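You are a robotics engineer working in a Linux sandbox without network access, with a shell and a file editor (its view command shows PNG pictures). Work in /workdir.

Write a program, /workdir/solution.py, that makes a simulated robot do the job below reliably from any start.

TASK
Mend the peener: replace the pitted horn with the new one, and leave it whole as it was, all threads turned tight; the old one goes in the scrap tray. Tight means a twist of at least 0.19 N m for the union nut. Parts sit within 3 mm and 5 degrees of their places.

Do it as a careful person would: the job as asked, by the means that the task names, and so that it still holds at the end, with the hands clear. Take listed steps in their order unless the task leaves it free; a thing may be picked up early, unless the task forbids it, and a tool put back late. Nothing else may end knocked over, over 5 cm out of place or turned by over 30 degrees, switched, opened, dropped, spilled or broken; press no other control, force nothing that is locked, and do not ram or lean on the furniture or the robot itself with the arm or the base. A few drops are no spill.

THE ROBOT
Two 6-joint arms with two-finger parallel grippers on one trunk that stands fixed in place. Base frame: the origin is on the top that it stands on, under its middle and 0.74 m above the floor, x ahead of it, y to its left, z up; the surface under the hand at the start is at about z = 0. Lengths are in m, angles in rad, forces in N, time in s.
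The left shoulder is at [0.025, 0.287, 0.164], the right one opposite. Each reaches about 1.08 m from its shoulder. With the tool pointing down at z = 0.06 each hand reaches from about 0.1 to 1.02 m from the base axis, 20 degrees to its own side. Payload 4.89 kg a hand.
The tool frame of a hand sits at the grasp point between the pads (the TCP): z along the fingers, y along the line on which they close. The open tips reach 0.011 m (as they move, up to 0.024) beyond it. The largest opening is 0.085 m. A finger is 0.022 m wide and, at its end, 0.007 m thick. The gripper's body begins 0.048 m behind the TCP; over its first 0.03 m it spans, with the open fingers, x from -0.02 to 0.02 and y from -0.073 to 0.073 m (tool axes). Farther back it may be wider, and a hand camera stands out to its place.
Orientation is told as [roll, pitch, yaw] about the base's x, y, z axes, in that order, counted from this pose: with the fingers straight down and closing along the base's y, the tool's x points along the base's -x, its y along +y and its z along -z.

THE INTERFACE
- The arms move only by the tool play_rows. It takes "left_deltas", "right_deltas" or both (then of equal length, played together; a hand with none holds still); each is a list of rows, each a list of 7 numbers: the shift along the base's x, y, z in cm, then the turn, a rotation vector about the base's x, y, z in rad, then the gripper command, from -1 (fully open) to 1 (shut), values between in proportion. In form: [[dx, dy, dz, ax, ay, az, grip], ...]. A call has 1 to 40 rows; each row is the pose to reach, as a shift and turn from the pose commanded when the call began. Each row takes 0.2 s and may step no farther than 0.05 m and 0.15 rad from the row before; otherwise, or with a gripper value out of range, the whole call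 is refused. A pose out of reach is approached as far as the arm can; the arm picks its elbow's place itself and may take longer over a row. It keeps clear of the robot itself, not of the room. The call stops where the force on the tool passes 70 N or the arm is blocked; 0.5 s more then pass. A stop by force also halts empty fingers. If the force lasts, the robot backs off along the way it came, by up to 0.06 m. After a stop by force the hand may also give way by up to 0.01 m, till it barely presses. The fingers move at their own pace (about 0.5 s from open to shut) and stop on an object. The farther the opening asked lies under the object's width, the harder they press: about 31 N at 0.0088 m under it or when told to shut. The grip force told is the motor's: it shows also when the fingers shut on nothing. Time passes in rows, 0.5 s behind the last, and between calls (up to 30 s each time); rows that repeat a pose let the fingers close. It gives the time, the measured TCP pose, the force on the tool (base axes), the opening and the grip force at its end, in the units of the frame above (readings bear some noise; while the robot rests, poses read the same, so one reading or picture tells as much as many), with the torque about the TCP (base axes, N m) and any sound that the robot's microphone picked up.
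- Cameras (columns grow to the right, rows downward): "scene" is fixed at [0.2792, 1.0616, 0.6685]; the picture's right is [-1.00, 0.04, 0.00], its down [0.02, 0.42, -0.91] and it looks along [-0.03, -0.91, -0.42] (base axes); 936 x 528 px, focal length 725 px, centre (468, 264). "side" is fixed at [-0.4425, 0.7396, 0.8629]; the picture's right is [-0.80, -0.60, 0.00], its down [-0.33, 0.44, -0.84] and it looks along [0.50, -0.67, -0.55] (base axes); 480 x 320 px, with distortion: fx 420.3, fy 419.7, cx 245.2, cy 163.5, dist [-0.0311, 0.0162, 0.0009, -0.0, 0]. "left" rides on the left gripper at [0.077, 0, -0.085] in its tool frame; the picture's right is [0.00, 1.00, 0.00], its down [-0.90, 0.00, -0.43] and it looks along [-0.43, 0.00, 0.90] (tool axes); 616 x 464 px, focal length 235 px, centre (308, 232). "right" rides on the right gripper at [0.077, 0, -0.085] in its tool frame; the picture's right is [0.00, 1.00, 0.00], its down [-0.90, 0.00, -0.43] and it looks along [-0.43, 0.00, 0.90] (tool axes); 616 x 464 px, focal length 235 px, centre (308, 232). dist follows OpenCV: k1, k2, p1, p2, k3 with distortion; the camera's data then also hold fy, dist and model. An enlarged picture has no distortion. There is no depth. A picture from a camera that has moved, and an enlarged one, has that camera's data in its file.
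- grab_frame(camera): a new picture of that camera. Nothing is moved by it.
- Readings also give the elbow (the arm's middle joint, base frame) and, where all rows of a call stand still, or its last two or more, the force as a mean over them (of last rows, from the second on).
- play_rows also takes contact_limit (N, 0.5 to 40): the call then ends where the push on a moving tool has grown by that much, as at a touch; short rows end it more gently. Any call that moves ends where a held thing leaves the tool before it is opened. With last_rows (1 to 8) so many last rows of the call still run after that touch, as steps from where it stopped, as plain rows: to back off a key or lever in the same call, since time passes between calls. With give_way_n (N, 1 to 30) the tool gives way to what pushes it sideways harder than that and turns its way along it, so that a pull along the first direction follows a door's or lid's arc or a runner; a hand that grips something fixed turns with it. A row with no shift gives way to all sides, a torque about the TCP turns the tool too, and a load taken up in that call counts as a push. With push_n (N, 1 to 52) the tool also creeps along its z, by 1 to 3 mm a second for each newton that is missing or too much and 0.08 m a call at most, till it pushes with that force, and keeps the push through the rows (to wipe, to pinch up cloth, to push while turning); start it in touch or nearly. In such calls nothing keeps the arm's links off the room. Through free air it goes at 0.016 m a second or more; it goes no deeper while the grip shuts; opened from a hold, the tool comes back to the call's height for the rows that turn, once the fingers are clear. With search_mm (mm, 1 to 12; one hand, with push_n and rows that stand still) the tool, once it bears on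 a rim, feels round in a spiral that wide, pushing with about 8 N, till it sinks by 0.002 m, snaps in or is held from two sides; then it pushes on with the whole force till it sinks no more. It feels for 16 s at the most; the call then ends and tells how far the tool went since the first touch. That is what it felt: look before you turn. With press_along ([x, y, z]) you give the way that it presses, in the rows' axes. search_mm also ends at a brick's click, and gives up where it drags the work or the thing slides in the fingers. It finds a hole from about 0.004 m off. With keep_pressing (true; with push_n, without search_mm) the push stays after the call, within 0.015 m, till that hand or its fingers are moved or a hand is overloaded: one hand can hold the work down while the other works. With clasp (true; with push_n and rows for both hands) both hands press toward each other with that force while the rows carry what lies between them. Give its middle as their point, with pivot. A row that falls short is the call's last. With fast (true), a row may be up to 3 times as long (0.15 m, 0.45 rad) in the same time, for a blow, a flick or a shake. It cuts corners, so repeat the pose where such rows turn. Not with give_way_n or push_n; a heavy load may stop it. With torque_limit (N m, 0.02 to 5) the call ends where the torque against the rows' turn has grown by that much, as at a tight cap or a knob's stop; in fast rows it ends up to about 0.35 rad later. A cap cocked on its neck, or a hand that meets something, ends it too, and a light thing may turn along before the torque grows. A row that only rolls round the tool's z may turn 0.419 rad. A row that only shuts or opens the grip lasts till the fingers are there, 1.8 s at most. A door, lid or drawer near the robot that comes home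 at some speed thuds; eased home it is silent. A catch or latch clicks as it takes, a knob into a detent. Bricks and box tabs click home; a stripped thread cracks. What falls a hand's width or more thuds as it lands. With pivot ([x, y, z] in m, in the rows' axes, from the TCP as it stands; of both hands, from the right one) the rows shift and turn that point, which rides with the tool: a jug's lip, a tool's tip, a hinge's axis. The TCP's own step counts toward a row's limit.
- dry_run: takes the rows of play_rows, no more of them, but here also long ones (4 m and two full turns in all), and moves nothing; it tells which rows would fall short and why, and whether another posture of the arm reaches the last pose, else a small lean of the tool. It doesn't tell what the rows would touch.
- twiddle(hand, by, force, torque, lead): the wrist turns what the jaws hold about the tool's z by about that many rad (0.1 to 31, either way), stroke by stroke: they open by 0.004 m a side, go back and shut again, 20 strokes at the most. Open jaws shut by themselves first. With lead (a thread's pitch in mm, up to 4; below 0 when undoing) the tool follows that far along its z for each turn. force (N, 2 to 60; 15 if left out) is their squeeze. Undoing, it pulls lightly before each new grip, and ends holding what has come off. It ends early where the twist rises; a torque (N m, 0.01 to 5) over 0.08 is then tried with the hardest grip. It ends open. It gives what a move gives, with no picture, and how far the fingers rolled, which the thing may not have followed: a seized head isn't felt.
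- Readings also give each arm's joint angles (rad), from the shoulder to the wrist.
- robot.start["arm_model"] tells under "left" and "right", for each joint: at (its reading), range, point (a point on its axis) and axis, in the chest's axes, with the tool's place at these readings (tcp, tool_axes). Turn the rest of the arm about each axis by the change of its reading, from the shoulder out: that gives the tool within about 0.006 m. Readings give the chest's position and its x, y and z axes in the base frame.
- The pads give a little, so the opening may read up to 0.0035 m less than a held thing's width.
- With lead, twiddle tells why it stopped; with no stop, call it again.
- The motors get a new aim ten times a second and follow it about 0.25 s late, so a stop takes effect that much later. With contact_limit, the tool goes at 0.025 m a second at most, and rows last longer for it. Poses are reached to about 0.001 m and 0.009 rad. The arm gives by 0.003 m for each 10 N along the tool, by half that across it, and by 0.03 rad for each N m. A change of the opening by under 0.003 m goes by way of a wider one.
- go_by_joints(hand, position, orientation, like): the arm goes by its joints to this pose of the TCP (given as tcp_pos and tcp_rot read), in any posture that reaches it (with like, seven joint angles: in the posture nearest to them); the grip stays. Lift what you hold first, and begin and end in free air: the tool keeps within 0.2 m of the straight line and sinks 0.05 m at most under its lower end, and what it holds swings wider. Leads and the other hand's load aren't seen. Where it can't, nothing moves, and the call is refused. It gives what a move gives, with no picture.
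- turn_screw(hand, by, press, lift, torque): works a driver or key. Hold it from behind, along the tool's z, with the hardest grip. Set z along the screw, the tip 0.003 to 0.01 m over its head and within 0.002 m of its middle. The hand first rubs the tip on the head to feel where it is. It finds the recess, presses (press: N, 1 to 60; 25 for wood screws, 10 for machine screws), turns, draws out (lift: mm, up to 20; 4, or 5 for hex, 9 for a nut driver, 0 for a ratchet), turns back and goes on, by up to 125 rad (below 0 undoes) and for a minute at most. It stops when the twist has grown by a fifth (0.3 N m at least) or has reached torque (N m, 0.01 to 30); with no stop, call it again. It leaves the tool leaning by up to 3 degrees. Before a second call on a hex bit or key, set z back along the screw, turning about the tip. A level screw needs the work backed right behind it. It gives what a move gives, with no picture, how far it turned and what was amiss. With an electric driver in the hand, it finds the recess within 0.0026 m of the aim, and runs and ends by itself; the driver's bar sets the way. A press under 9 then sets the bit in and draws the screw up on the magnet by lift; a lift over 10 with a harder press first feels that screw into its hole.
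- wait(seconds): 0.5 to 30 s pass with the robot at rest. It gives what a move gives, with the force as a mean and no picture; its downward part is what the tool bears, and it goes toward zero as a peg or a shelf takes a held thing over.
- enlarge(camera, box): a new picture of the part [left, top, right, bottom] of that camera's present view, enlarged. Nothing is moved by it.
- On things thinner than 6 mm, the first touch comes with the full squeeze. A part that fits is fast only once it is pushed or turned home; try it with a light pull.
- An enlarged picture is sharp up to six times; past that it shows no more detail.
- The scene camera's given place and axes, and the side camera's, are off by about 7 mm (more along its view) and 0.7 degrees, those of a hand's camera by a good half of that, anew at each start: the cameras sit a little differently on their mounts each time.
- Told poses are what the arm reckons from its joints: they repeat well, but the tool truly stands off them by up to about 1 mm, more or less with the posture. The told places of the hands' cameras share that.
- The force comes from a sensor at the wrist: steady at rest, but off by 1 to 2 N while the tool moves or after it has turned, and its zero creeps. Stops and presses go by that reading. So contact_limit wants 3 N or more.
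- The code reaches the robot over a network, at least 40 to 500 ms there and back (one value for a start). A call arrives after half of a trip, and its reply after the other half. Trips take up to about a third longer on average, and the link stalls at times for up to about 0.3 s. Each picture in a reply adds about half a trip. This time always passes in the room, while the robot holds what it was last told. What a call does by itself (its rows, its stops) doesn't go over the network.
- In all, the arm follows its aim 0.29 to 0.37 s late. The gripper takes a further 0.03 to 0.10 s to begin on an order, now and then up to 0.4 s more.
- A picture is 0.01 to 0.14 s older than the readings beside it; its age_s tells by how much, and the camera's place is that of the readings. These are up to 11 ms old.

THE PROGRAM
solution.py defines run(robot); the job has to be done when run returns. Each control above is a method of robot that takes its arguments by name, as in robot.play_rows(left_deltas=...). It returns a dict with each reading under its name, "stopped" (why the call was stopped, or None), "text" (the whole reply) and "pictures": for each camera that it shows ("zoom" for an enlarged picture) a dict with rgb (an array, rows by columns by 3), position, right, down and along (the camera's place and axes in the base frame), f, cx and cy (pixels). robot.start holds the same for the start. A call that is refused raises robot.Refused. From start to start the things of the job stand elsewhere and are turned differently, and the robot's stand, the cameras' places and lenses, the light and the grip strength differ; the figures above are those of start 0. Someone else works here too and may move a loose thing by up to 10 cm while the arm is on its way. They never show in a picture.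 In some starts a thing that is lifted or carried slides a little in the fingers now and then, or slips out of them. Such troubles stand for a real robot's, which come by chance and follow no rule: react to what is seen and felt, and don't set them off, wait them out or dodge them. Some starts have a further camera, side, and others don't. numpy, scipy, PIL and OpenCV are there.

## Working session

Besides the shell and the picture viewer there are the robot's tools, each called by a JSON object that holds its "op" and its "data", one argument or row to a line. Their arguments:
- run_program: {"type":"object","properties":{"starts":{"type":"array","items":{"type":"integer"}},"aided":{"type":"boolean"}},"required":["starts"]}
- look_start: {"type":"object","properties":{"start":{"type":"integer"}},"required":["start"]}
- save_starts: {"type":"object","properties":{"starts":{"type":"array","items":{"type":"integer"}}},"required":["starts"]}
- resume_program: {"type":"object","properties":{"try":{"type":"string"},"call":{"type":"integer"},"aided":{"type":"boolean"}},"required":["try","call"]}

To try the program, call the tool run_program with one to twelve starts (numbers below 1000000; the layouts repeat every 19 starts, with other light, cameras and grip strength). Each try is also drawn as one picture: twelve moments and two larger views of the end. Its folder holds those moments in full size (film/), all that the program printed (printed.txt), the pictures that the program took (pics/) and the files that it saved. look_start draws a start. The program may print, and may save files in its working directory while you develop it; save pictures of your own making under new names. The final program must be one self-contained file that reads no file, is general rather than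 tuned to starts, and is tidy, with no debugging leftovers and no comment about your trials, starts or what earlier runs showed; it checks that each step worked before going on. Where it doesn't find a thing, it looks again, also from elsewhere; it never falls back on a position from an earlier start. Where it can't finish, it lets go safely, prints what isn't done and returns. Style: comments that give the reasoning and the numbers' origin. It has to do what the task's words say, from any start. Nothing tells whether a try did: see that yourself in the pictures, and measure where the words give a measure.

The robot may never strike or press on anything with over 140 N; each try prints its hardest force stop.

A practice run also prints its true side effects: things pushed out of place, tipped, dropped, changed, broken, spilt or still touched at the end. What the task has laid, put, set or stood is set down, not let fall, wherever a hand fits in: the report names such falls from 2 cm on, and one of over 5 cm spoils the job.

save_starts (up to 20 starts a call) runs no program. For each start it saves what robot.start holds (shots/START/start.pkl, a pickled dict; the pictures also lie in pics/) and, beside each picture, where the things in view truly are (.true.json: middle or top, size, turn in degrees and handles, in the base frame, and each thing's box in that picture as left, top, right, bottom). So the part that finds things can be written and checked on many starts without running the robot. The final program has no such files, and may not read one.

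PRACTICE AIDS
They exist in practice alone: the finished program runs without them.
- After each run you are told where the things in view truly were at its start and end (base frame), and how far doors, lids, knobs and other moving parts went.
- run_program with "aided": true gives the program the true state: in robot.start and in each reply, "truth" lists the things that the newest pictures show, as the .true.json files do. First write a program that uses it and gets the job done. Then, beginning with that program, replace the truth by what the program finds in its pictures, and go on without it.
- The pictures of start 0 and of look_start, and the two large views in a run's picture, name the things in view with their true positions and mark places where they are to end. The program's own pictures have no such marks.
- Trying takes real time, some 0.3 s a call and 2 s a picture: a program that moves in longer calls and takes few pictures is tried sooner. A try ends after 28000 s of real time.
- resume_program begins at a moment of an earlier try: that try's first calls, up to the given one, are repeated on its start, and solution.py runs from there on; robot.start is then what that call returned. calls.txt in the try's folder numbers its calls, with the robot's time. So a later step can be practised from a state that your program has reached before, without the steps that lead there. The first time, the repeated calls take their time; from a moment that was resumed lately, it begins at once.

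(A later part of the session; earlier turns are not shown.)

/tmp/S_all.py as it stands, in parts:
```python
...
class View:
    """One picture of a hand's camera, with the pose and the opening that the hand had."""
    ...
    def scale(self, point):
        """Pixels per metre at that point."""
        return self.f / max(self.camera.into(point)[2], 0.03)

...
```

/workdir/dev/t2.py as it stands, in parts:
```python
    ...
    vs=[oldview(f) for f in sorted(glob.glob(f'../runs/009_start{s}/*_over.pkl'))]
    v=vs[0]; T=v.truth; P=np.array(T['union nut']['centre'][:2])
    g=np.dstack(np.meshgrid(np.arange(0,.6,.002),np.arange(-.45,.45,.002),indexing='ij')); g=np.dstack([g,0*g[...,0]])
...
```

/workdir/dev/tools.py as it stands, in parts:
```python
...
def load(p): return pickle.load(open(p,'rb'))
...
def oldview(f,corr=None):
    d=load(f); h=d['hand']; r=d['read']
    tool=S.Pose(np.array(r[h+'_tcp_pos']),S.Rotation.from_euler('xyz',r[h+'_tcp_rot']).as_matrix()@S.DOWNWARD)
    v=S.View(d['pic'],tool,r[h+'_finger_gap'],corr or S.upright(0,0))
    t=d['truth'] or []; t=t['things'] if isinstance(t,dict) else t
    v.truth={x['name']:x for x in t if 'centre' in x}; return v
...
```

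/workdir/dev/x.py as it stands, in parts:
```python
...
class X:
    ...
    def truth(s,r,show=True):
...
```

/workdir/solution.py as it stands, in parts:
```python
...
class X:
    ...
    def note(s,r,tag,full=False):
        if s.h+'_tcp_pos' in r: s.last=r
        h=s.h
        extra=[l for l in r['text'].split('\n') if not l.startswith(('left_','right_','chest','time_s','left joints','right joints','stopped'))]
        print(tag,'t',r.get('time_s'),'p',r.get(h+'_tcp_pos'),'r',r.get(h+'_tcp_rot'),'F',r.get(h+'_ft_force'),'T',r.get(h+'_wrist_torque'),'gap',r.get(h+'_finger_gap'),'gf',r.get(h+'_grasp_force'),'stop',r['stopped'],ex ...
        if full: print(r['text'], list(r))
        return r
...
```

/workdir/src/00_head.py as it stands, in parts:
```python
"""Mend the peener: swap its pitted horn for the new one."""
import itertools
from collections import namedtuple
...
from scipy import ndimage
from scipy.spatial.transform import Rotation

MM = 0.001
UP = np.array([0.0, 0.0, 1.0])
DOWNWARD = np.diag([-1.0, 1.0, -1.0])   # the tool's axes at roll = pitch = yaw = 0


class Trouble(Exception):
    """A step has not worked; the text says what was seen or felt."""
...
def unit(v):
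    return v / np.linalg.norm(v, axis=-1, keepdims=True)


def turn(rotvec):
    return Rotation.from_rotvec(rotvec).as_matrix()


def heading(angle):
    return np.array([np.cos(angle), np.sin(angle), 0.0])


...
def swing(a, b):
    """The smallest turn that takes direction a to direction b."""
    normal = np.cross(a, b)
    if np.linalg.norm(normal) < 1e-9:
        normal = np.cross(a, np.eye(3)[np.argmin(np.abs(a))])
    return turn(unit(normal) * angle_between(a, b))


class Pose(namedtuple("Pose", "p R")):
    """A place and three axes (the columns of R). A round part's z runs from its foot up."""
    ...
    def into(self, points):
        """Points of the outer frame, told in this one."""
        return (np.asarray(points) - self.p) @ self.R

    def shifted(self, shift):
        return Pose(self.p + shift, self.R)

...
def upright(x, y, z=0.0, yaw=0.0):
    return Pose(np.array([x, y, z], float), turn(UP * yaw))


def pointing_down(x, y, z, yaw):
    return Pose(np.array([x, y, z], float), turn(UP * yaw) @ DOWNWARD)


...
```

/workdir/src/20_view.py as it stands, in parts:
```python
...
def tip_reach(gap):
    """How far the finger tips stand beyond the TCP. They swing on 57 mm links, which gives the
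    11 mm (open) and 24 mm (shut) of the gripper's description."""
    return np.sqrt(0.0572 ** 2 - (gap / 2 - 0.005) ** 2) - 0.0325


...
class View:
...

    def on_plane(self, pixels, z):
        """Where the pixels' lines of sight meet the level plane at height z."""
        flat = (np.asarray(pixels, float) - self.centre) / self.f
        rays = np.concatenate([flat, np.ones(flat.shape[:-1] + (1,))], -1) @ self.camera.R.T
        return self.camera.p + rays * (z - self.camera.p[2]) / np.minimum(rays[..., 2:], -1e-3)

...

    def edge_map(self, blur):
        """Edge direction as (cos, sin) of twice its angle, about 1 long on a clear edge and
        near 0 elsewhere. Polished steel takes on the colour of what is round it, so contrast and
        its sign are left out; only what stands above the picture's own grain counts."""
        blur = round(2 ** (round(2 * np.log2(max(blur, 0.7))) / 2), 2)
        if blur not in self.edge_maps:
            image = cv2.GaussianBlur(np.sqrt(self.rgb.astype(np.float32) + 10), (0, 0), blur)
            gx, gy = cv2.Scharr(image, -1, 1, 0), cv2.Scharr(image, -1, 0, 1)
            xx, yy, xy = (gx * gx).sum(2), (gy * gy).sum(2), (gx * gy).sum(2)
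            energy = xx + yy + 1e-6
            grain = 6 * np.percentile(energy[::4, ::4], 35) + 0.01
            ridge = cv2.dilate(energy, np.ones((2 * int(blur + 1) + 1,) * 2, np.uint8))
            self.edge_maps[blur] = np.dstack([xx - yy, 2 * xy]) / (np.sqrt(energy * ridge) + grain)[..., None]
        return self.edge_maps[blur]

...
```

View /workdir/v/a.jpg

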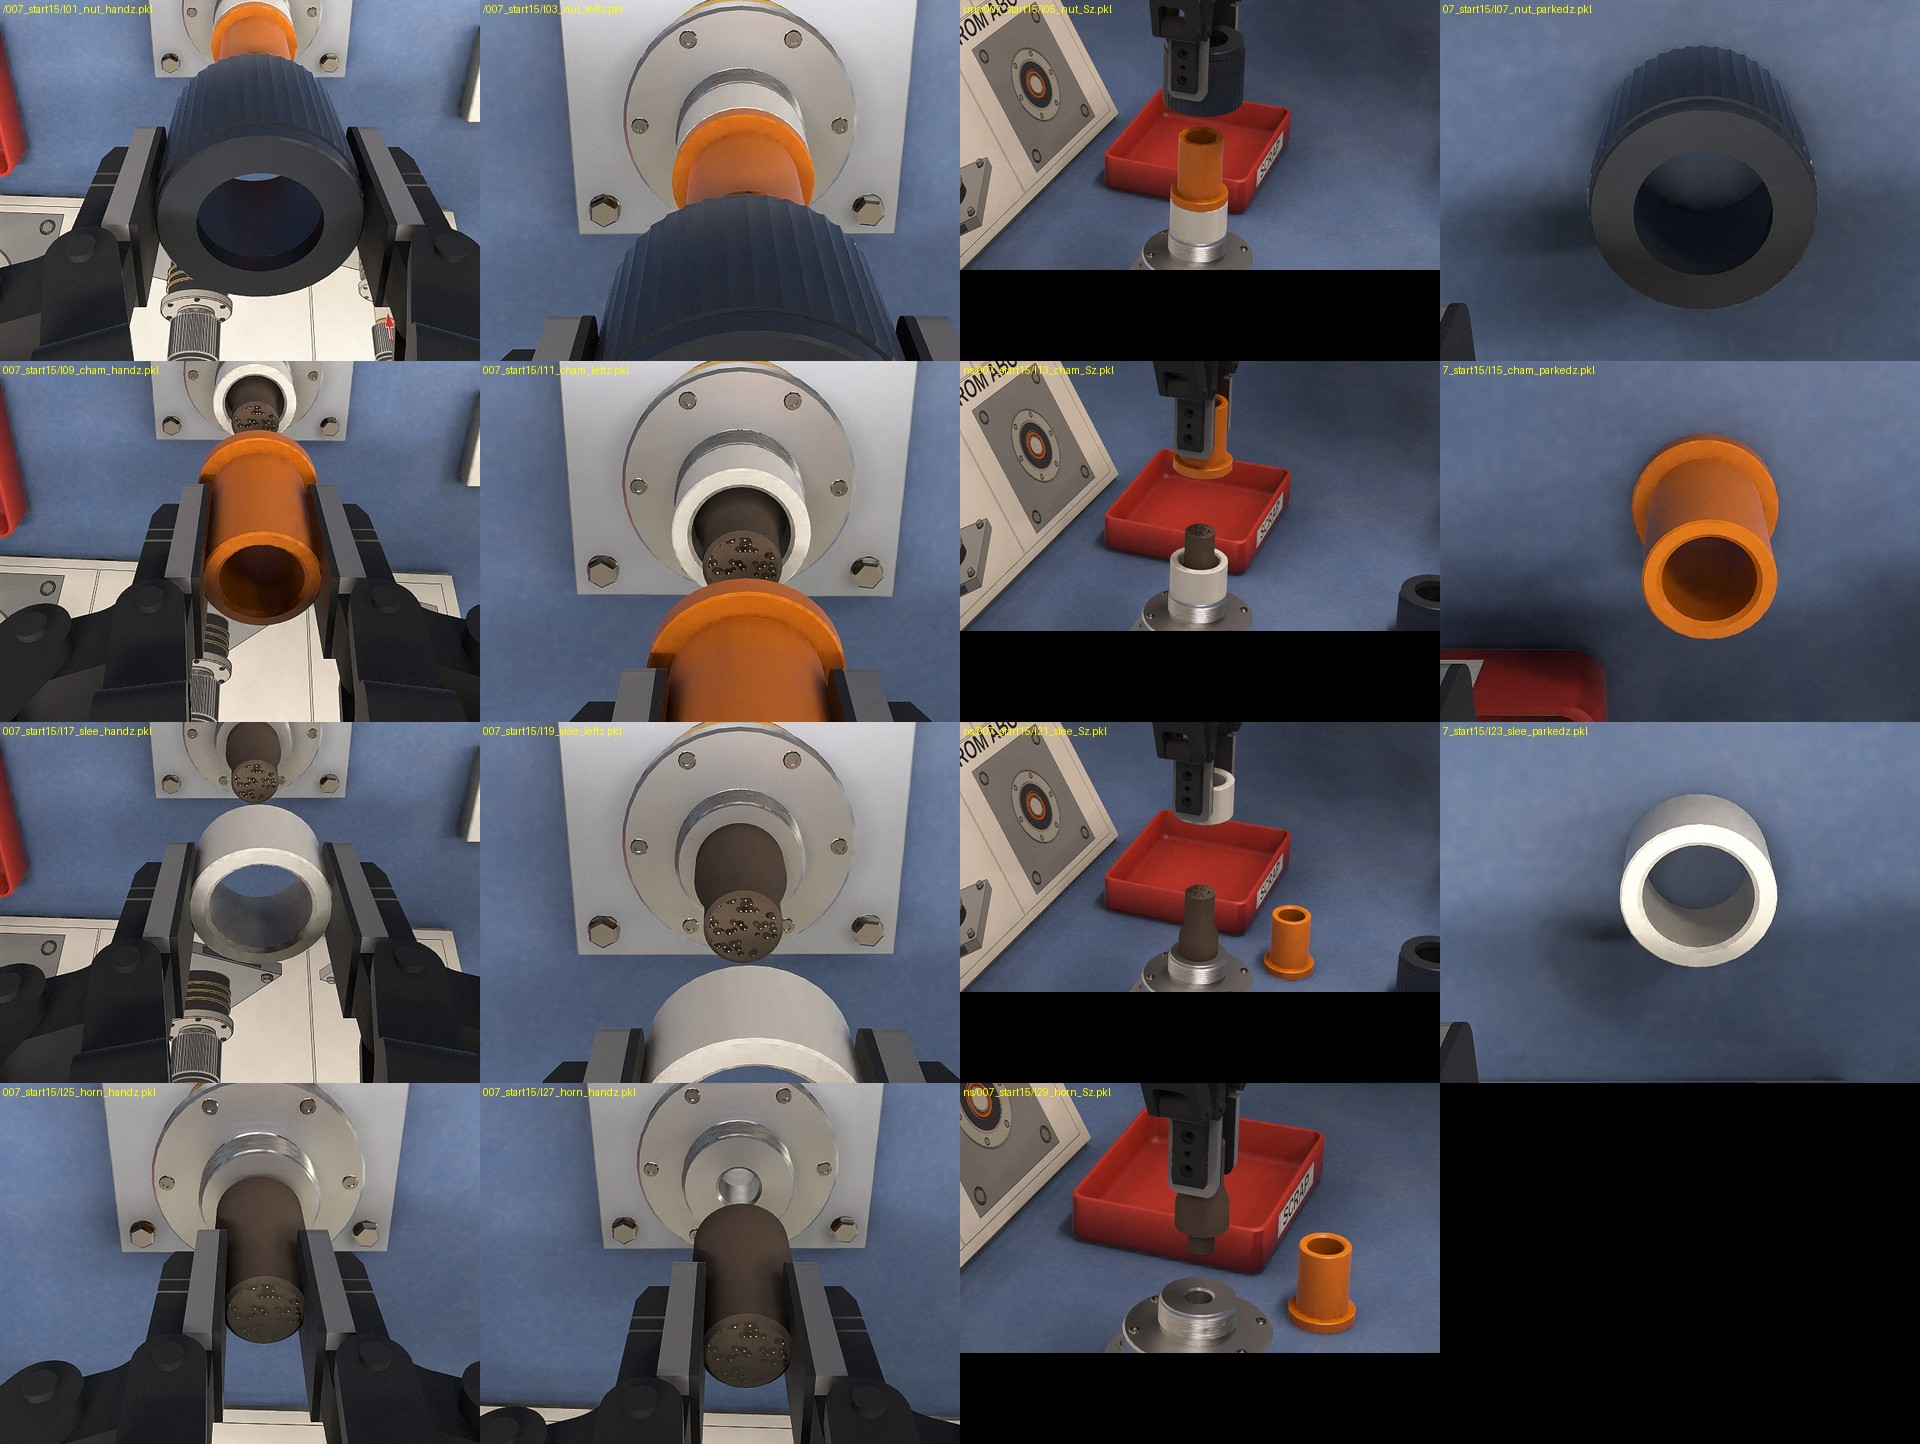

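```bash
cd /workdir && python3 - <<'E'
s=open('src/20_view.py').read()
a=s.index('    def on_plane'); b=s.index('    def edge_map')
s=s[:a]+'''    def rays(self, pixels):
        """The pixels' lines of sight (base axes), each as long as one unit of depth."""
        flat = (np.asarray(pixels, float) - self.centre) / self.f
        return np.concatenate([flat, np.ones(flat.shape[:-1] + (1,))], -1) @ self.camera.R.T

    def on_plane(self, pixels, z):
        """Where the pixels' lines of sight meet the level plane at height z."""
        rays = self.rays(pixels)
        return self.camera.p + rays * (z - self.camera.p[2]) / np.minimum(rays[..., 2:], -1e-3)

    @functools.cached_property
    def hand_depth(self):
        """For every third pixel, the depth at which it meets the hand's own fingers or body."""
        rows, columns = np.mgrid[1:self.rgb.shape[0] + 2:3, 1:self.rgb.shape[1] + 2:3]
        rays = self.rays(np.dstack([columns, rows])) @ self.tool.R + 1e-12
        eye = self.tool.into(self.camera.p)
        half, tip = self.gap / 2, tip_reach(self.gap)
        boxes = [((-0.04, -0.075, -0.07), (0.022, 0.075, -0.046))]
        for side in (-1, 1):
            boxes.append(((-0.012, side * (half - 0.7 * MM), -0.07), (0.012, side * (half + 0.015), tip + MM)))
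            boxes.append(((-0.02, side * (half + MM), -0.07), (0.02, side * 0.075, tip - 0.034)))
        depth = np.full(rows.shape, np.inf)
        for first, second in boxes:
            a, b = (first - eye) / rays, (second - eye) / rays
            enter, leave = np.minimum(a, b).max(-1), np.maximum(a, b).min(-1)
            depth = np.where((0 < enter) & (enter < leave), np.minimum(enter, depth), depth)
        return depth

    def shows(self, points):
        """Which points lie in the picture and not behind the hand."""
        pixels = self.pixels(points)
        inside = np.clip(pixels, 3, np.array(self.rgb.shape[1::-1]) - 4)
        cells = (inside / 3).astype(int)
        depth = self.camera.into(points)[..., 2]
        return (inside == pixels).all(-1) & (depth < self.hand_depth[cells[..., 1], cells[..., 0]])

'''+s[b:]
open('src/20_view.py','w').write(s)
s=open('src/00_head.py').read().replace('import itertools','import functools\nimport itertools'); open('src/00_head.py','w').write(s)
E
cd dev && python3 t2.py
```

```text
0 [ 95. 109. 132.] or [0.55 0.66 0.18] tray [ 1.12  0.33 -0.56] stand [0.15 0.28 0.7 ] plate [0.1  0.19 0.87] leaf [0.14 0.24 0.24]Traceback (most recent call last):
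  File "/workdir/dev/t2.py", line 13, in <module>
    print(s,bench,'or',col([P[0]+.0115,P[1],.142]),'tray',col([*T['scrap tray']['centre'][:2],0]),'stand',col([*st[:2],.014]),'plate',col([P[0]-.048,P[1],.012]),'leaf',col([lf[0]-.08,lf[1]+.05,.025]))
                                                                ~^^^^^^^^^^^^^^
KeyError: 'scrap tray'
```

View /workdir/v/a.jpg

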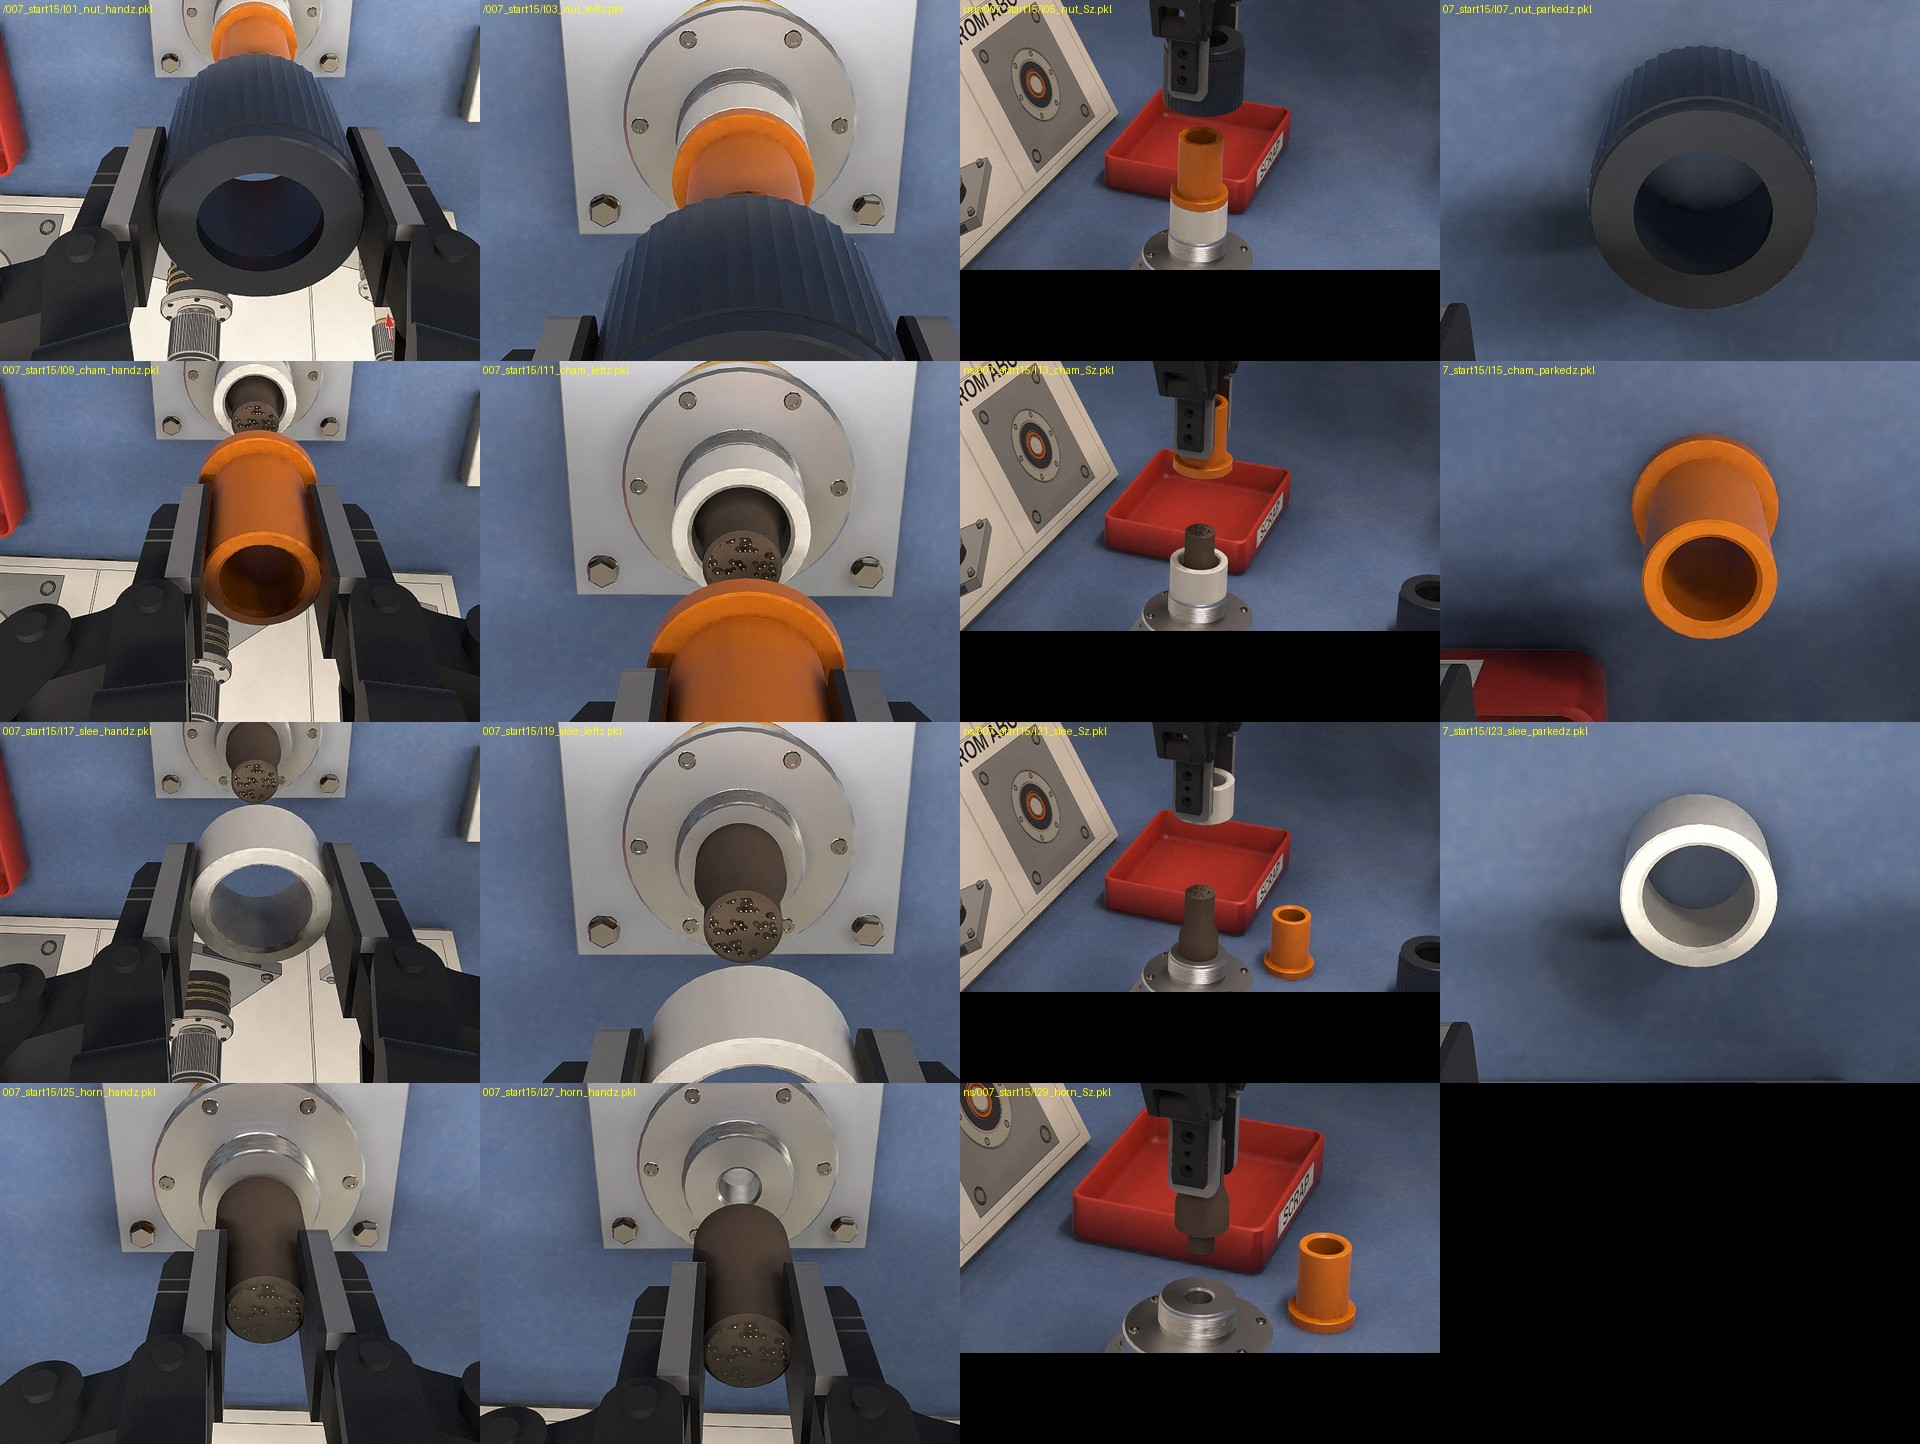

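```bash
cd /workdir/dev && cat >> tools.py <<'E'
import os
if os.path.exists('/workdir/v/a.jpg'): os.remove('/workdir/v/a.jpg')
E
python3 - <<'E'
from tools import *
L=load('layouts.pkl')
for s in (0,1,2,3,4,5,6,7,8,12,14,17):
    for f in sorted(glob.glob(f'../runs/009_start{s}/*_over.pkl')):
        for k,t in oldview(f).truth.items(): L[s].setdefault(k,t)
for s,T in L.items():
    P=np.array(T['union nut']['centre'][:2])
    T.setdefault('scrap tray',dict(centre=[P[0]+.07,P[1]-.22,.014],yaw=-90))
    T.setdefault('horn stand',dict(centre=[P[0]+.06,P[1]+.2,.014],yaw=-90))
    print(s,np.array(T['scrap tray']['centre'][:2])-P,T['scrap tray']['yaw'],T['horn stand'].get('size'),T['leaflet'].get('size'))
pickle.dump(L,open('layouts.pkl','wb'))
E
sed -i 's/T=v.truth;/T=L[s];/' t2.py; python3 t2.py
```

```text
0 [ 0.07 -0.22] -90.0 [0.116, 0.064, 0.029] [0.42, 0.193, 0.265]
1 [ 0.07 -0.22] -90.0 [0.116, 0.064, 0.029] [0.42, 0.193, 0.265]
2 [ 0.07 -0.22] -90.0 [0.116, 0.064, 0.029] [0.42, 0.193, 0.265]
3 [ 0.07 -0.22] -90.0 [0.116, 0.064, 0.029] [0.42, 0.193, 0.265]
4 [ 0.07 -0.22] -90.0 [0.116, 0.064, 0.029] [0.42, 0.193, 0.265]
5 [ 0.07 -0.22] -90.0 [0.116, 0.064, 0.029] [0.42, 0.193, 0.265]
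6 [ 0.07 -0.22] -90.0 [0.116, 0.064, 0.029] [0.42, 0.193, 0.265]
7 [ 0.07 -0.22] -90.0 [0.116, 0.064, 0.029] [0.42, 0.193, 0.265]
8 [ 0.07 -0.22] -90.0 [0.116, 0.064, 0.029] [0.42, 0.193, 0.265]
9 [ 0.07 -0.22] -90.0 [0.116, 0.064, 0.029] [0.42, 0.193, 0.265]
10 [ 0.07 -0.22] -90.0 [0.116, 0.064, 0.029] [0.42, 0.193, 0.265]
11 [ 0.07 -0.22] -90 None [0.42, 0.193, 0.265]
12 [ 0.07 -0.22] -90.0 [0.116, 0.064, 0.029] [0.42, 0.193, 0.265]
13 [ 0.07 -0.22] -90 None [0.42, 0.193, 0.265]
14 [ 0.07 -0.22] -90.0 [0.116, 0.064, 0.029] [0.42, 0.193, 0.265]
15 [ 0.07 -0.22] -90 [0.116, 0.064, 0.029] [0.42, 0.193, 0.265]
16 [ 0.07 -0.22] -90.0 [0.116, 0.064, 0.029] [0.42, 0.193, 0.265]
17 [ 0.07 -0.22] -90.0 [0.116, 0.064, 0.029] [0.42, 0.193, 0.265]
18 [ 0.07 -0.22] -90 [0.116, 0.064, 0.029] [0.42, 0.193, 0.265]
0 [ 95. 109. 132.] or [0.55 0.66 0.18] tray [ 1.12  0.33 -0.56] stand [0.15 0.28 0.7 ] plate [0.1  0.19 0.87] leaf [0.14 0.24 0.24]
1 [101. 115. 131.] or [0.52 0.48 0.06] tray [ 1.26  0.33 -1.08] stand [0.16 0.25 0.65] plate [0.11 0.12 0.78] leaf [0.15 0.22 0.23]
2 [ 87.  97. 115.] or [ 0.58  0.79 -0.11] tray [ 1.11  0.32 -0.4 ] stand [0.16 0.27 0.44] plate [0.1  0.16 0.87] leaf [ 0.15  0.21 -0.02]
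3 [106. 111. 130.] or [0.45 0.49 0.29] tray [ 1.2   0.37 -0.58] stand [0.15 0.3  0.67] plate [0.09 0.18 0.72] leaf [0.15 0.26 0.02]
4 [75. 81. 95.] or [ 0.74  1.22 -0.33] tray [ 1.07  0.31 -0.35] stand [0.15 0.29 0.49] plate [0.1  0.17 0.63] leaf [0.14 0.23 0.32]
5 [ 95. 104. 118.] or [ 0.67  0.9  -0.31] tray [ 1.08  0.32 -0.35] stand [0.16 0.28 0.46] plate [0.11 0.16 0.86] leaf [ 0.15  0.27 -0.16]
6 [105. 110. 125.] or [ 0.2   0.25 -0.73] tray [ 1.15  0.37 -0.47] stand [0.14 0.3  0.72] plate [0.05 0.13 0.86] leaf [0.14 0.26 0.11]
7 [ 86.  94. 108.] or [ 0.69  0.96 -0.01] tray [ 1.28  0.45 -0.83] stand [0.17 0.28 0.83] plate [0.13 0.2  0.7 ] leaf [ 0.15  0.24 -0.45]
8 [115. 124. 140.] or [ 0.19  0.21 -0.15] tray [ 1.19  0.38 -0.63] stand [0.15 0.27 0.66] plate [0.08 0.12 0.74] leaf [0.14 0.22 0.11]
12 [106. 113. 130.] or [0.64 1.15 0.11] tray [ 1.21  0.39 -0.52] stand [0.12 0.28 0.77] plate [0.11 0.18 0.65] leaf [0.16 0.27 0.45]
14 [ 85.  94. 107.] or [0.66 0.78 0.04] tray [ 1.3   0.38 -0.85] stand [0.18 0.28 0.69] plate [0.13 0.17 0.6 ] leaf [ 0.17  0.26 -0.83]
17 [ 97. 107. 124.] or [ 0.74  1.19 -0.27] tray [ 1.24  0.4  -0.61] stand [0.16 0.29 0.66] plate [0.12 0.19 0.56] leaf [0.16 0.27 0.5 ]
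(464, 616, 3)
```

View /workdir/v/a.jpg

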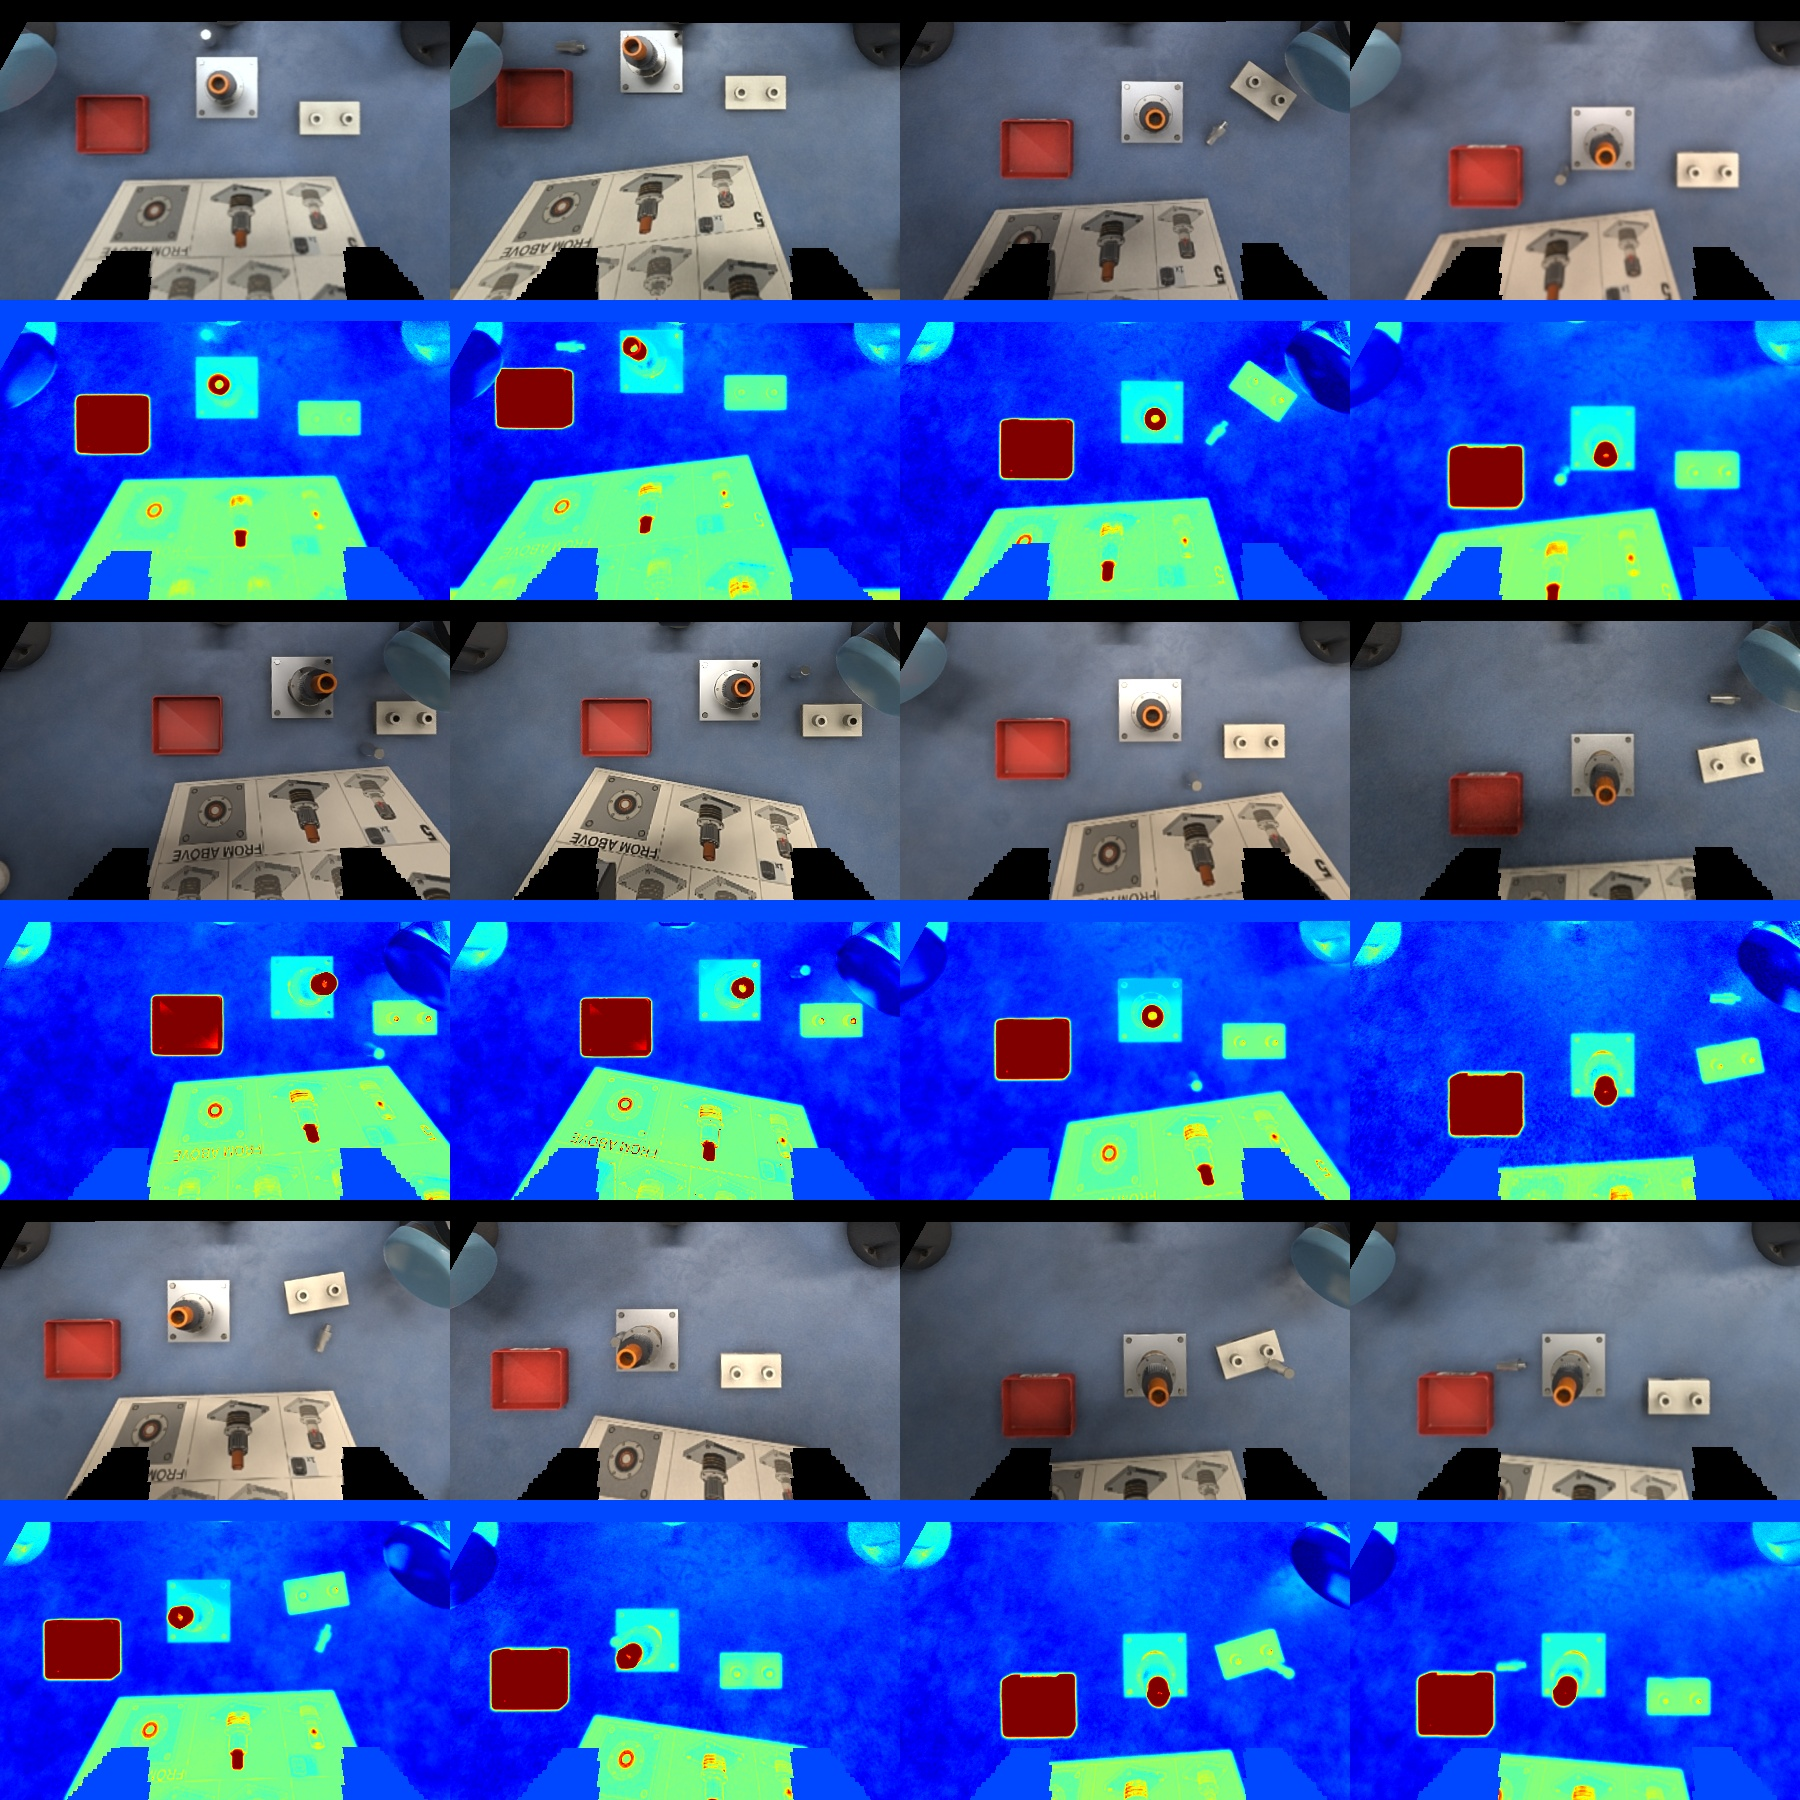

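```bash
cd /workdir && cat > src/05_blocks.py <<'E'
class Block(namedtuple("Block", "pose half")):
    """Something to keep clear of: a box (three half sizes) or a drum (radius, half height)."""

    def distance(self, points):
        own = np.abs(self.pose.into(points))
        if len(self.half) == 2:
            own = np.stack([np.hypot(own[..., 0], own[..., 1]), own[..., 2]], -1)
        beyond = own - self.half
        return np.linalg.norm(np.maximum(beyond, 0), axis=-1) + np.minimum(beyond.max(-1), 0)


def box(pose, *spans):
    low, high = np.transpose(spans)
    return Block(pose @ upright(*(low + high) / 2), (high - low) / 2)


def drum(pose, radius, low, high):
    return Block(pose @ upright(0, 0, (low + high) / 2), np.array([radius, (high - low) / 2]))


E
cat > src/40_arm.py <<'E'
# --------------------------------------------------------------------------- the arms

def hand_shape(gap):
    """The gripper as balls in the tool's frame: x, y, z, radius, and the distance that each
    should keep from things. The fingers may come closer than the bulk behind them."""
    half, tip = gap / 2, tip_reach(gap)
    quarter = [(x, half + out, tip - back, 0, 0.005) for x in (0.004, PAD) for out in (0, 0.007)
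               for back in (0, 0.009, 0.018, 0.028)]
    quarter += [(PAD, half + 0.014, tip - 0.02, 0, 0.006), (0.02, half + 0.004, tip - 0.039, 0, 0.01),
                (0.02, half + 0.014, tip - 0.041, 0, 0.01), (0.008, half + 0.025, tip - 0.051, 0.007, 0.01),
                (0.02, half / 2 + 0.012, -0.045, 0, 0.01), (0.01, 0.01, -0.048, 0, 0.008),
                (0.008, half / 2 + 0.042, -0.06, 0.008, 0.015), (0.008, 0.06, -0.085, 0.01, 0.015)]
    balls = [np.multiply(quarter, (x, y, 1, 1, 1)) for x in (-1, 1) for y in (-1, 1)]
    body = [(0, 0, z, 0.042, 0.025) for z in (-0.11, -0.145, -0.18)]
    camera = [(0.08, 0, -0.097, 0.03, 0.025), (0.05, 0, -0.115, 0.025, 0.025)]
    return np.concatenate(balls + [body, camera])


Linkage = namedtuple("Linkage", "inward forward elbow knuckle wrist slack")


class Arm:
    """One arm: where its links are for a pose of the tool, and its moves."""

    # Lengths between the axes of robot.start["arm_model"]: upper arm, forearm, first to second
    # wrist joint, wrist to TCP, and how far the tool's plane stands inward of the base's axis.
    UPPER, FORE, WRIST, HAND, OFFSET = 0.425, 0.392, 0.100, 0.242, 0.134
    ROLL = 2.85   # the last joint goes to 2.97 rad either way

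    def __init__(self, robot, side):
        self.robot, self.side, self.reply = robot, side, robot.start
        self.base = np.add(robot.start["arm_model"][side]["point"][0], robot.start["chest position"])
        self.grip = -1.0
        self.correction = upright(0, 0)   # from the camera's told place to its true one
        self.calibrated = False

    def reading(self, name):
        return np.array(self.reply[f"{self.side}_{name}"], float)

    @property
    def pose(self):
        axes = Rotation.from_euler("xyz", self.reading("tcp_rot")).as_matrix() @ DOWNWARD
        return Pose(self.reading("tcp_pos"), axes)

    @property
    def gap(self):
        return float(self.reading("finger_gap"))

    # ---- kinematics, for the elbow-up posture in which the arm starts

    def linkage(self, p, axis):
        """The links' places for TCPs p with the tool along `axis`; slack is the reach to spare."""
        sign = -np.sign(self.base[1])
        wrist = p - self.HAND * axis
        out = (wrist - self.base) * (1, 1, 0)
        distance = np.linalg.norm(out, axis=-1, keepdims=True)
        sine = np.minimum(self.OFFSET / distance, 1)
        inward = unit(out) * sine + sign * np.cross(UP, unit(out)) * np.sqrt(1 - sine ** 2)
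        forward = sign * unit(np.cross(axis, inward))
        knuckle = wrist - self.WRIST * forward - self.OFFSET * inward
        span = np.linalg.norm(knuckle - self.base, axis=-1, keepdims=True)
        along = (span ** 2 + self.UPPER ** 2 - self.FORE ** 2) / (2 * span)
        rise = np.sqrt(np.maximum(self.UPPER ** 2 - along ** 2, 0))
        way = unit(knuckle - self.base)
        elbow = self.base + way * along + sign * np.cross(way, inward) * rise
        slack = np.minimum.reduce([0.815 - span, span - 0.14, distance - 0.175])[..., 0]
        return Linkage(inward, forward, elbow, knuckle, wrist, slack)

    def roll(self, tool):
        """The last joint's angle, counted like the yaw of a tool that points down."""
        axis, ahead = tool.R[..., 2], -tool.R[..., 0]
        forward = self.linkage(tool.p, axis).forward
        return np.arctan2((np.cross(forward, axis) * ahead).sum(-1), (forward * ahead).sum(-1))

    def rolled(self, p, axis, roll):
        """The tool's pose with that angle of the last joint."""
        x = -turn(-axis * roll) @ self.linkage(p, axis).forward
        return Pose(p, np.array([x, np.cross(axis, x), axis]).T)

    def leeway(self, tools, shape, blocks):
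        """For each pose of the tool and each block: the least distance of hand and arm from it,
        as a share of what they should keep. Three more columns tell the same of the hand's
        distance from its own upper arm, of the reach, and of the last joint's range."""
        tools = Pose(np.array([tool.p for tool in tools]), np.array([tool.R for tool in tools]))
        axis = tools.R[..., 2]
        inward, forward, elbow, knuckle, wrist, slack = self.linkage(tools.p, axis)
        shoulder = self.base + self.OFFSET * inward
        limbs = [(elbow, elbow + 0.15 * inward, 3, 0.065), (elbow, knuckle, 7, 0.048),
                 (knuckle - 0.015 * inward, knuckle + self.OFFSET * inward, 4, 0.048),
                 (wrist - 0.115 * forward, wrist, 3, 0.048), (wrist - 0.015 * axis, wrist + 0.03 * axis, 2, 0.048)]
        hand = tools.p[:, None] + np.einsum("nij,mj->nmi", tools.R, shape[:, :3])
        centres = np.concatenate([hand] + [np.linspace(a, b, n, axis=1) for a, b, n, _ in limbs], 1)
        radius, keep = np.concatenate([shape[:, 3:]] + [[(r, 0.05)] * n for _, _, n, r in limbs]).T
        columns = [((block.distance(centres) - radius) / keep).min(1) for block in blocks]
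        upper, off = unit(elbow - self.base)[:, None], hand - shoulder[:, None]
        off -= upper * np.clip((off * upper).sum(-1, keepdims=True), 0, self.UPPER)
        columns.append((np.linalg.norm(off, axis=-1) - shape[:, 3] - 0.07).min(1) / 0.03)
        return np.transpose(columns + [slack / 0.04, (self.ROLL - np.abs(self.roll(tools))) / 0.1])

    def arc(self, start, end):
        """Poses from start to end, swinging round the arm's own base, where it cannot reach,
        and rolling the way that the last joint's range allows."""
        places = np.array([start.p, end.p]) - self.base
        polar = np.c_[np.hypot(places[:, 0], places[:, 1]), np.arctan2(places[:, 1], places[:, 0]),
                      places[:, 2], [self.roll(start), self.roll(end)]]
        lean = Rotation.from_matrix(swing(start.axis, end.axis)).as_rotvec()
        poses = []
        for share in np.linspace(0, 1, 13):
            radius, bearing, height, roll = polar[0] + share * (polar[1] - polar[0])
            p = self.base + radius * heading(bearing) + height * UP
            poses.append(self.rolled(p, turn(share * lean) @ start.axis, roll))
        return poses

    # ---- moves

    def rows(self, poses):
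        """Rows that lead to these poses. They count from the measured pose, so every move
        makes good what the last one left over."""
        start = self.pose
        return [(pose.p - start.p, Rotation.from_matrix(pose.R @ start.R.T).as_rotvec()) for pose in poses]

    def deltas(self, rows):
        return {f"{self.side}_deltas": [[*map(float, np.r_[100 * shift, spin]), self.grip] for shift, spin in rows]}

    def play(self, rows, **options):
        """Play rows of (shift, rotation vector); True if a limit among the options ended them."""
        self.reply = self.robot.play_rows(**self.deltas(rows), **options)
        stopped = self.reply["stopped"] or ""
        if "left the tool" in stopped:
            raise Trouble("the part has slipped out of the fingers")
        if "passed its limit" in stopped or "blocked" in stopped or (stopped and not options):
            raise Trouble(f"the {self.side} arm was {stopped}")
        if "out of reach" in self.reply["text"]:
            raise Trouble(f"the {self.side} arm has fallen short of its aim")
        return bool(stopped)

    def can_follow(self, poses):
        """Whether the robot's own check of reach and of its own body passes this way."""
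        reply = self.robot.dry_run(**self.deltas(self.rows(poses)))
        return "short by" not in reply["text"]

    def follow(self, poses, step=0.045, **options):
        """Go through the poses in rows of at most `step`; True if a touch has ended the move."""
        poses = [self.pose] + list(poses)
        places = np.array([pose.p for pose in poses])
        axes = Rotation.from_matrix([pose.R for pose in poses])
        lengths = np.maximum(np.linalg.norm(np.diff(places, axis=0), axis=1) / step,
                             (axes[1:] * axes[:-1].inv()).magnitude() / 0.125)
        marks = np.r_[0, np.cumsum(lengths + 1e-6)]
        at = np.linspace(0, marks[-1], int(marks[-1]) + 2)[1:]
        steps = list(map(Pose, interp1d(marks, places, axis=0)(at), Slerp(marks, axes)(at).as_matrix()))
        return any(self.play(self.rows(steps[i:i + 40]), **options) for i in range(0, len(steps), 40))

    def settle(self, pose):
        """Creep onto a pose: friction in the joints leaves up to a millimetre after a move."""
        for _ in range(3):
            if np.linalg.norm(pose.p - self.pose.p) > 0.35 * MM:
                self.follow([pose])

    def lift(self, height, step, **options):
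        """Move straight up (or down); True if a touch has ended the move."""
        count = min(40, int(abs(height) / step) + 1)
        return self.play([(UP * height * (i + 1) / count, np.zeros(3)) for i in range(count)], **options)

    def stay(self, count=1, **options):
        return self.play([(np.zeros(3), np.zeros(3))] * count, **options)

    def set_gap(self, gap):
        self.grip = float(np.clip(1 - 2 * gap / FULL_GAP, -1, 1))
        self.stay()

    # ---- its camera

    def look(self):
        picture = self.robot.grab_frame(camera=self.side)["pictures"][self.side]
        return View(picture, self.pose, self.gap, self.correction)

    def look_closely(self, point, size=0.085):
        """An enlarged picture, about `size` high, of what is round that point."""
        whole = self.look()
        frame = np.array(whole.rgb.shape[1::-1])
        half = frame / 2 * np.clip(size * whole.scale(point) / frame[1], 1 / 6, 1)
        middle = np.clip(whole.pixels(point), half, frame - half)
        reply = self.robot.enlarge(camera=self.side, box=[int(edge) for edge in np.r_[middle - half, middle + half]])
        return View(reply["pictures"]["zoom"], self.pose, self.gap, self.correction)


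E
python3 - <<'E'
s=open('/workdir/src/00_head.py').read()
s=s.replace('from scipy.spatial.transform import Rotation','from scipy.interpolate import interp1d\nfrom scipy.spatial.transform import Rotation, Slerp')
s=s.replace('''roll = pitch = yaw = 0
''','''roll = pitch = yaw = 0
FULL_GAP = 0.085                        # the gripper's largest opening
PAD = 0.011                             # half a finger's width
''')
open('/workdir/src/00_head.py','w').write(s)
E
cat > dev/e1.py <<'E'
def run(robot):
    import pickle
    log=open('log.txt','w')
    def P(*a): print(*a,file=log,flush=True)
    np.set_printoptions(precision=4,suppress=True,linewidth=200)
    L,R=Arm(robot,'left'),Arm(robot,'right')
    def show(a,tag):
        k=a.linkage(a.pose.p,a.pose.axis)
        P(tag,a.reply['time_s'],a.pose.p,a.reading('tcp_rot'),'q',a.reading('joint angles'),'roll',a.roll(a.pose),'elbow',a.reading('elbow'),k.elbow,a.reading('ft_force'))
    def tr(tag,f):
        try: f()
        except Exception as e: P(tag,'EXC',repr(e))
    def park(a):
        p=a.base+np.array([-0.134,-np.sign(a.base[1])*0.26,0]); p[2]=0.68
        s=a.pose; up=Pose(s.p+unit((a.base-s.p)*(1,1,0))*0.08+UP*0.1,s.R)
        path=a.arc(up,a.rolled(p,-UP,0))
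        r=robot.dry_run(**a.deltas(a.rows(path))); P('DRY',r)
        a.follow(path); show(a,'park')
    tr('park',lambda:park(R))
    s=L.pose; up=Pose(np.array([s.p[0]-0.03,s.p[1],0.38]),s.R)
    tr('over',lambda:L.follow(L.arc(up,pointing_down(0.25,0.04,0.36,0)))); show(L,'over')
    robot.grab_frame(camera='scene'); robot.grab_frame(camera='side')
    a=L.rolled(L.pose.p,-UP,-2.8); tr('r1',lambda:L.follow(L.arc(L.pose,a))); show(L,'r1')
    b=L.rolled(L.pose.p,unit(np.array([0.5,-0.5,-0.7])),2.0)
    path=L.arc(L.pose,b); P('DRY',robot.dry_run(**L.deltas(L.rows(path))))
    tr('r2',lambda:L.follow(path)); show(L,'r2')
    robot.grab_frame(camera='scene'); robot.grab_frame(camera='side')
    tr('r3',lambda:L.follow(L.arc(L.pose,pointing_down(0.25,0.04,0.36,0)))); show(L,'r3')
    for g in ((0.096,-0.204,0.03,0),(0.195,-0.27,0.03,0),(0.141,0.228,0.06,0),(0.141,0.228,0.06,1.5),(0.16,0.28,0.06,0),(0.03,0,0.06,0),(0.083,-0.033,0.06,-3)):
        e=pointing_down(*g); path=L.arc(L.pose,e.shifted(UP*0.2))+[e]
        tr('dry',lambda:P(g,L.leeway([e],hand_shape(0.085),[]),robot.dry_run(**L.deltas(L.rows(path)))))
E
cat src/*.py dev/e1.py > solution.py; python3 -c "import solution"
```

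```text
(no output)
```

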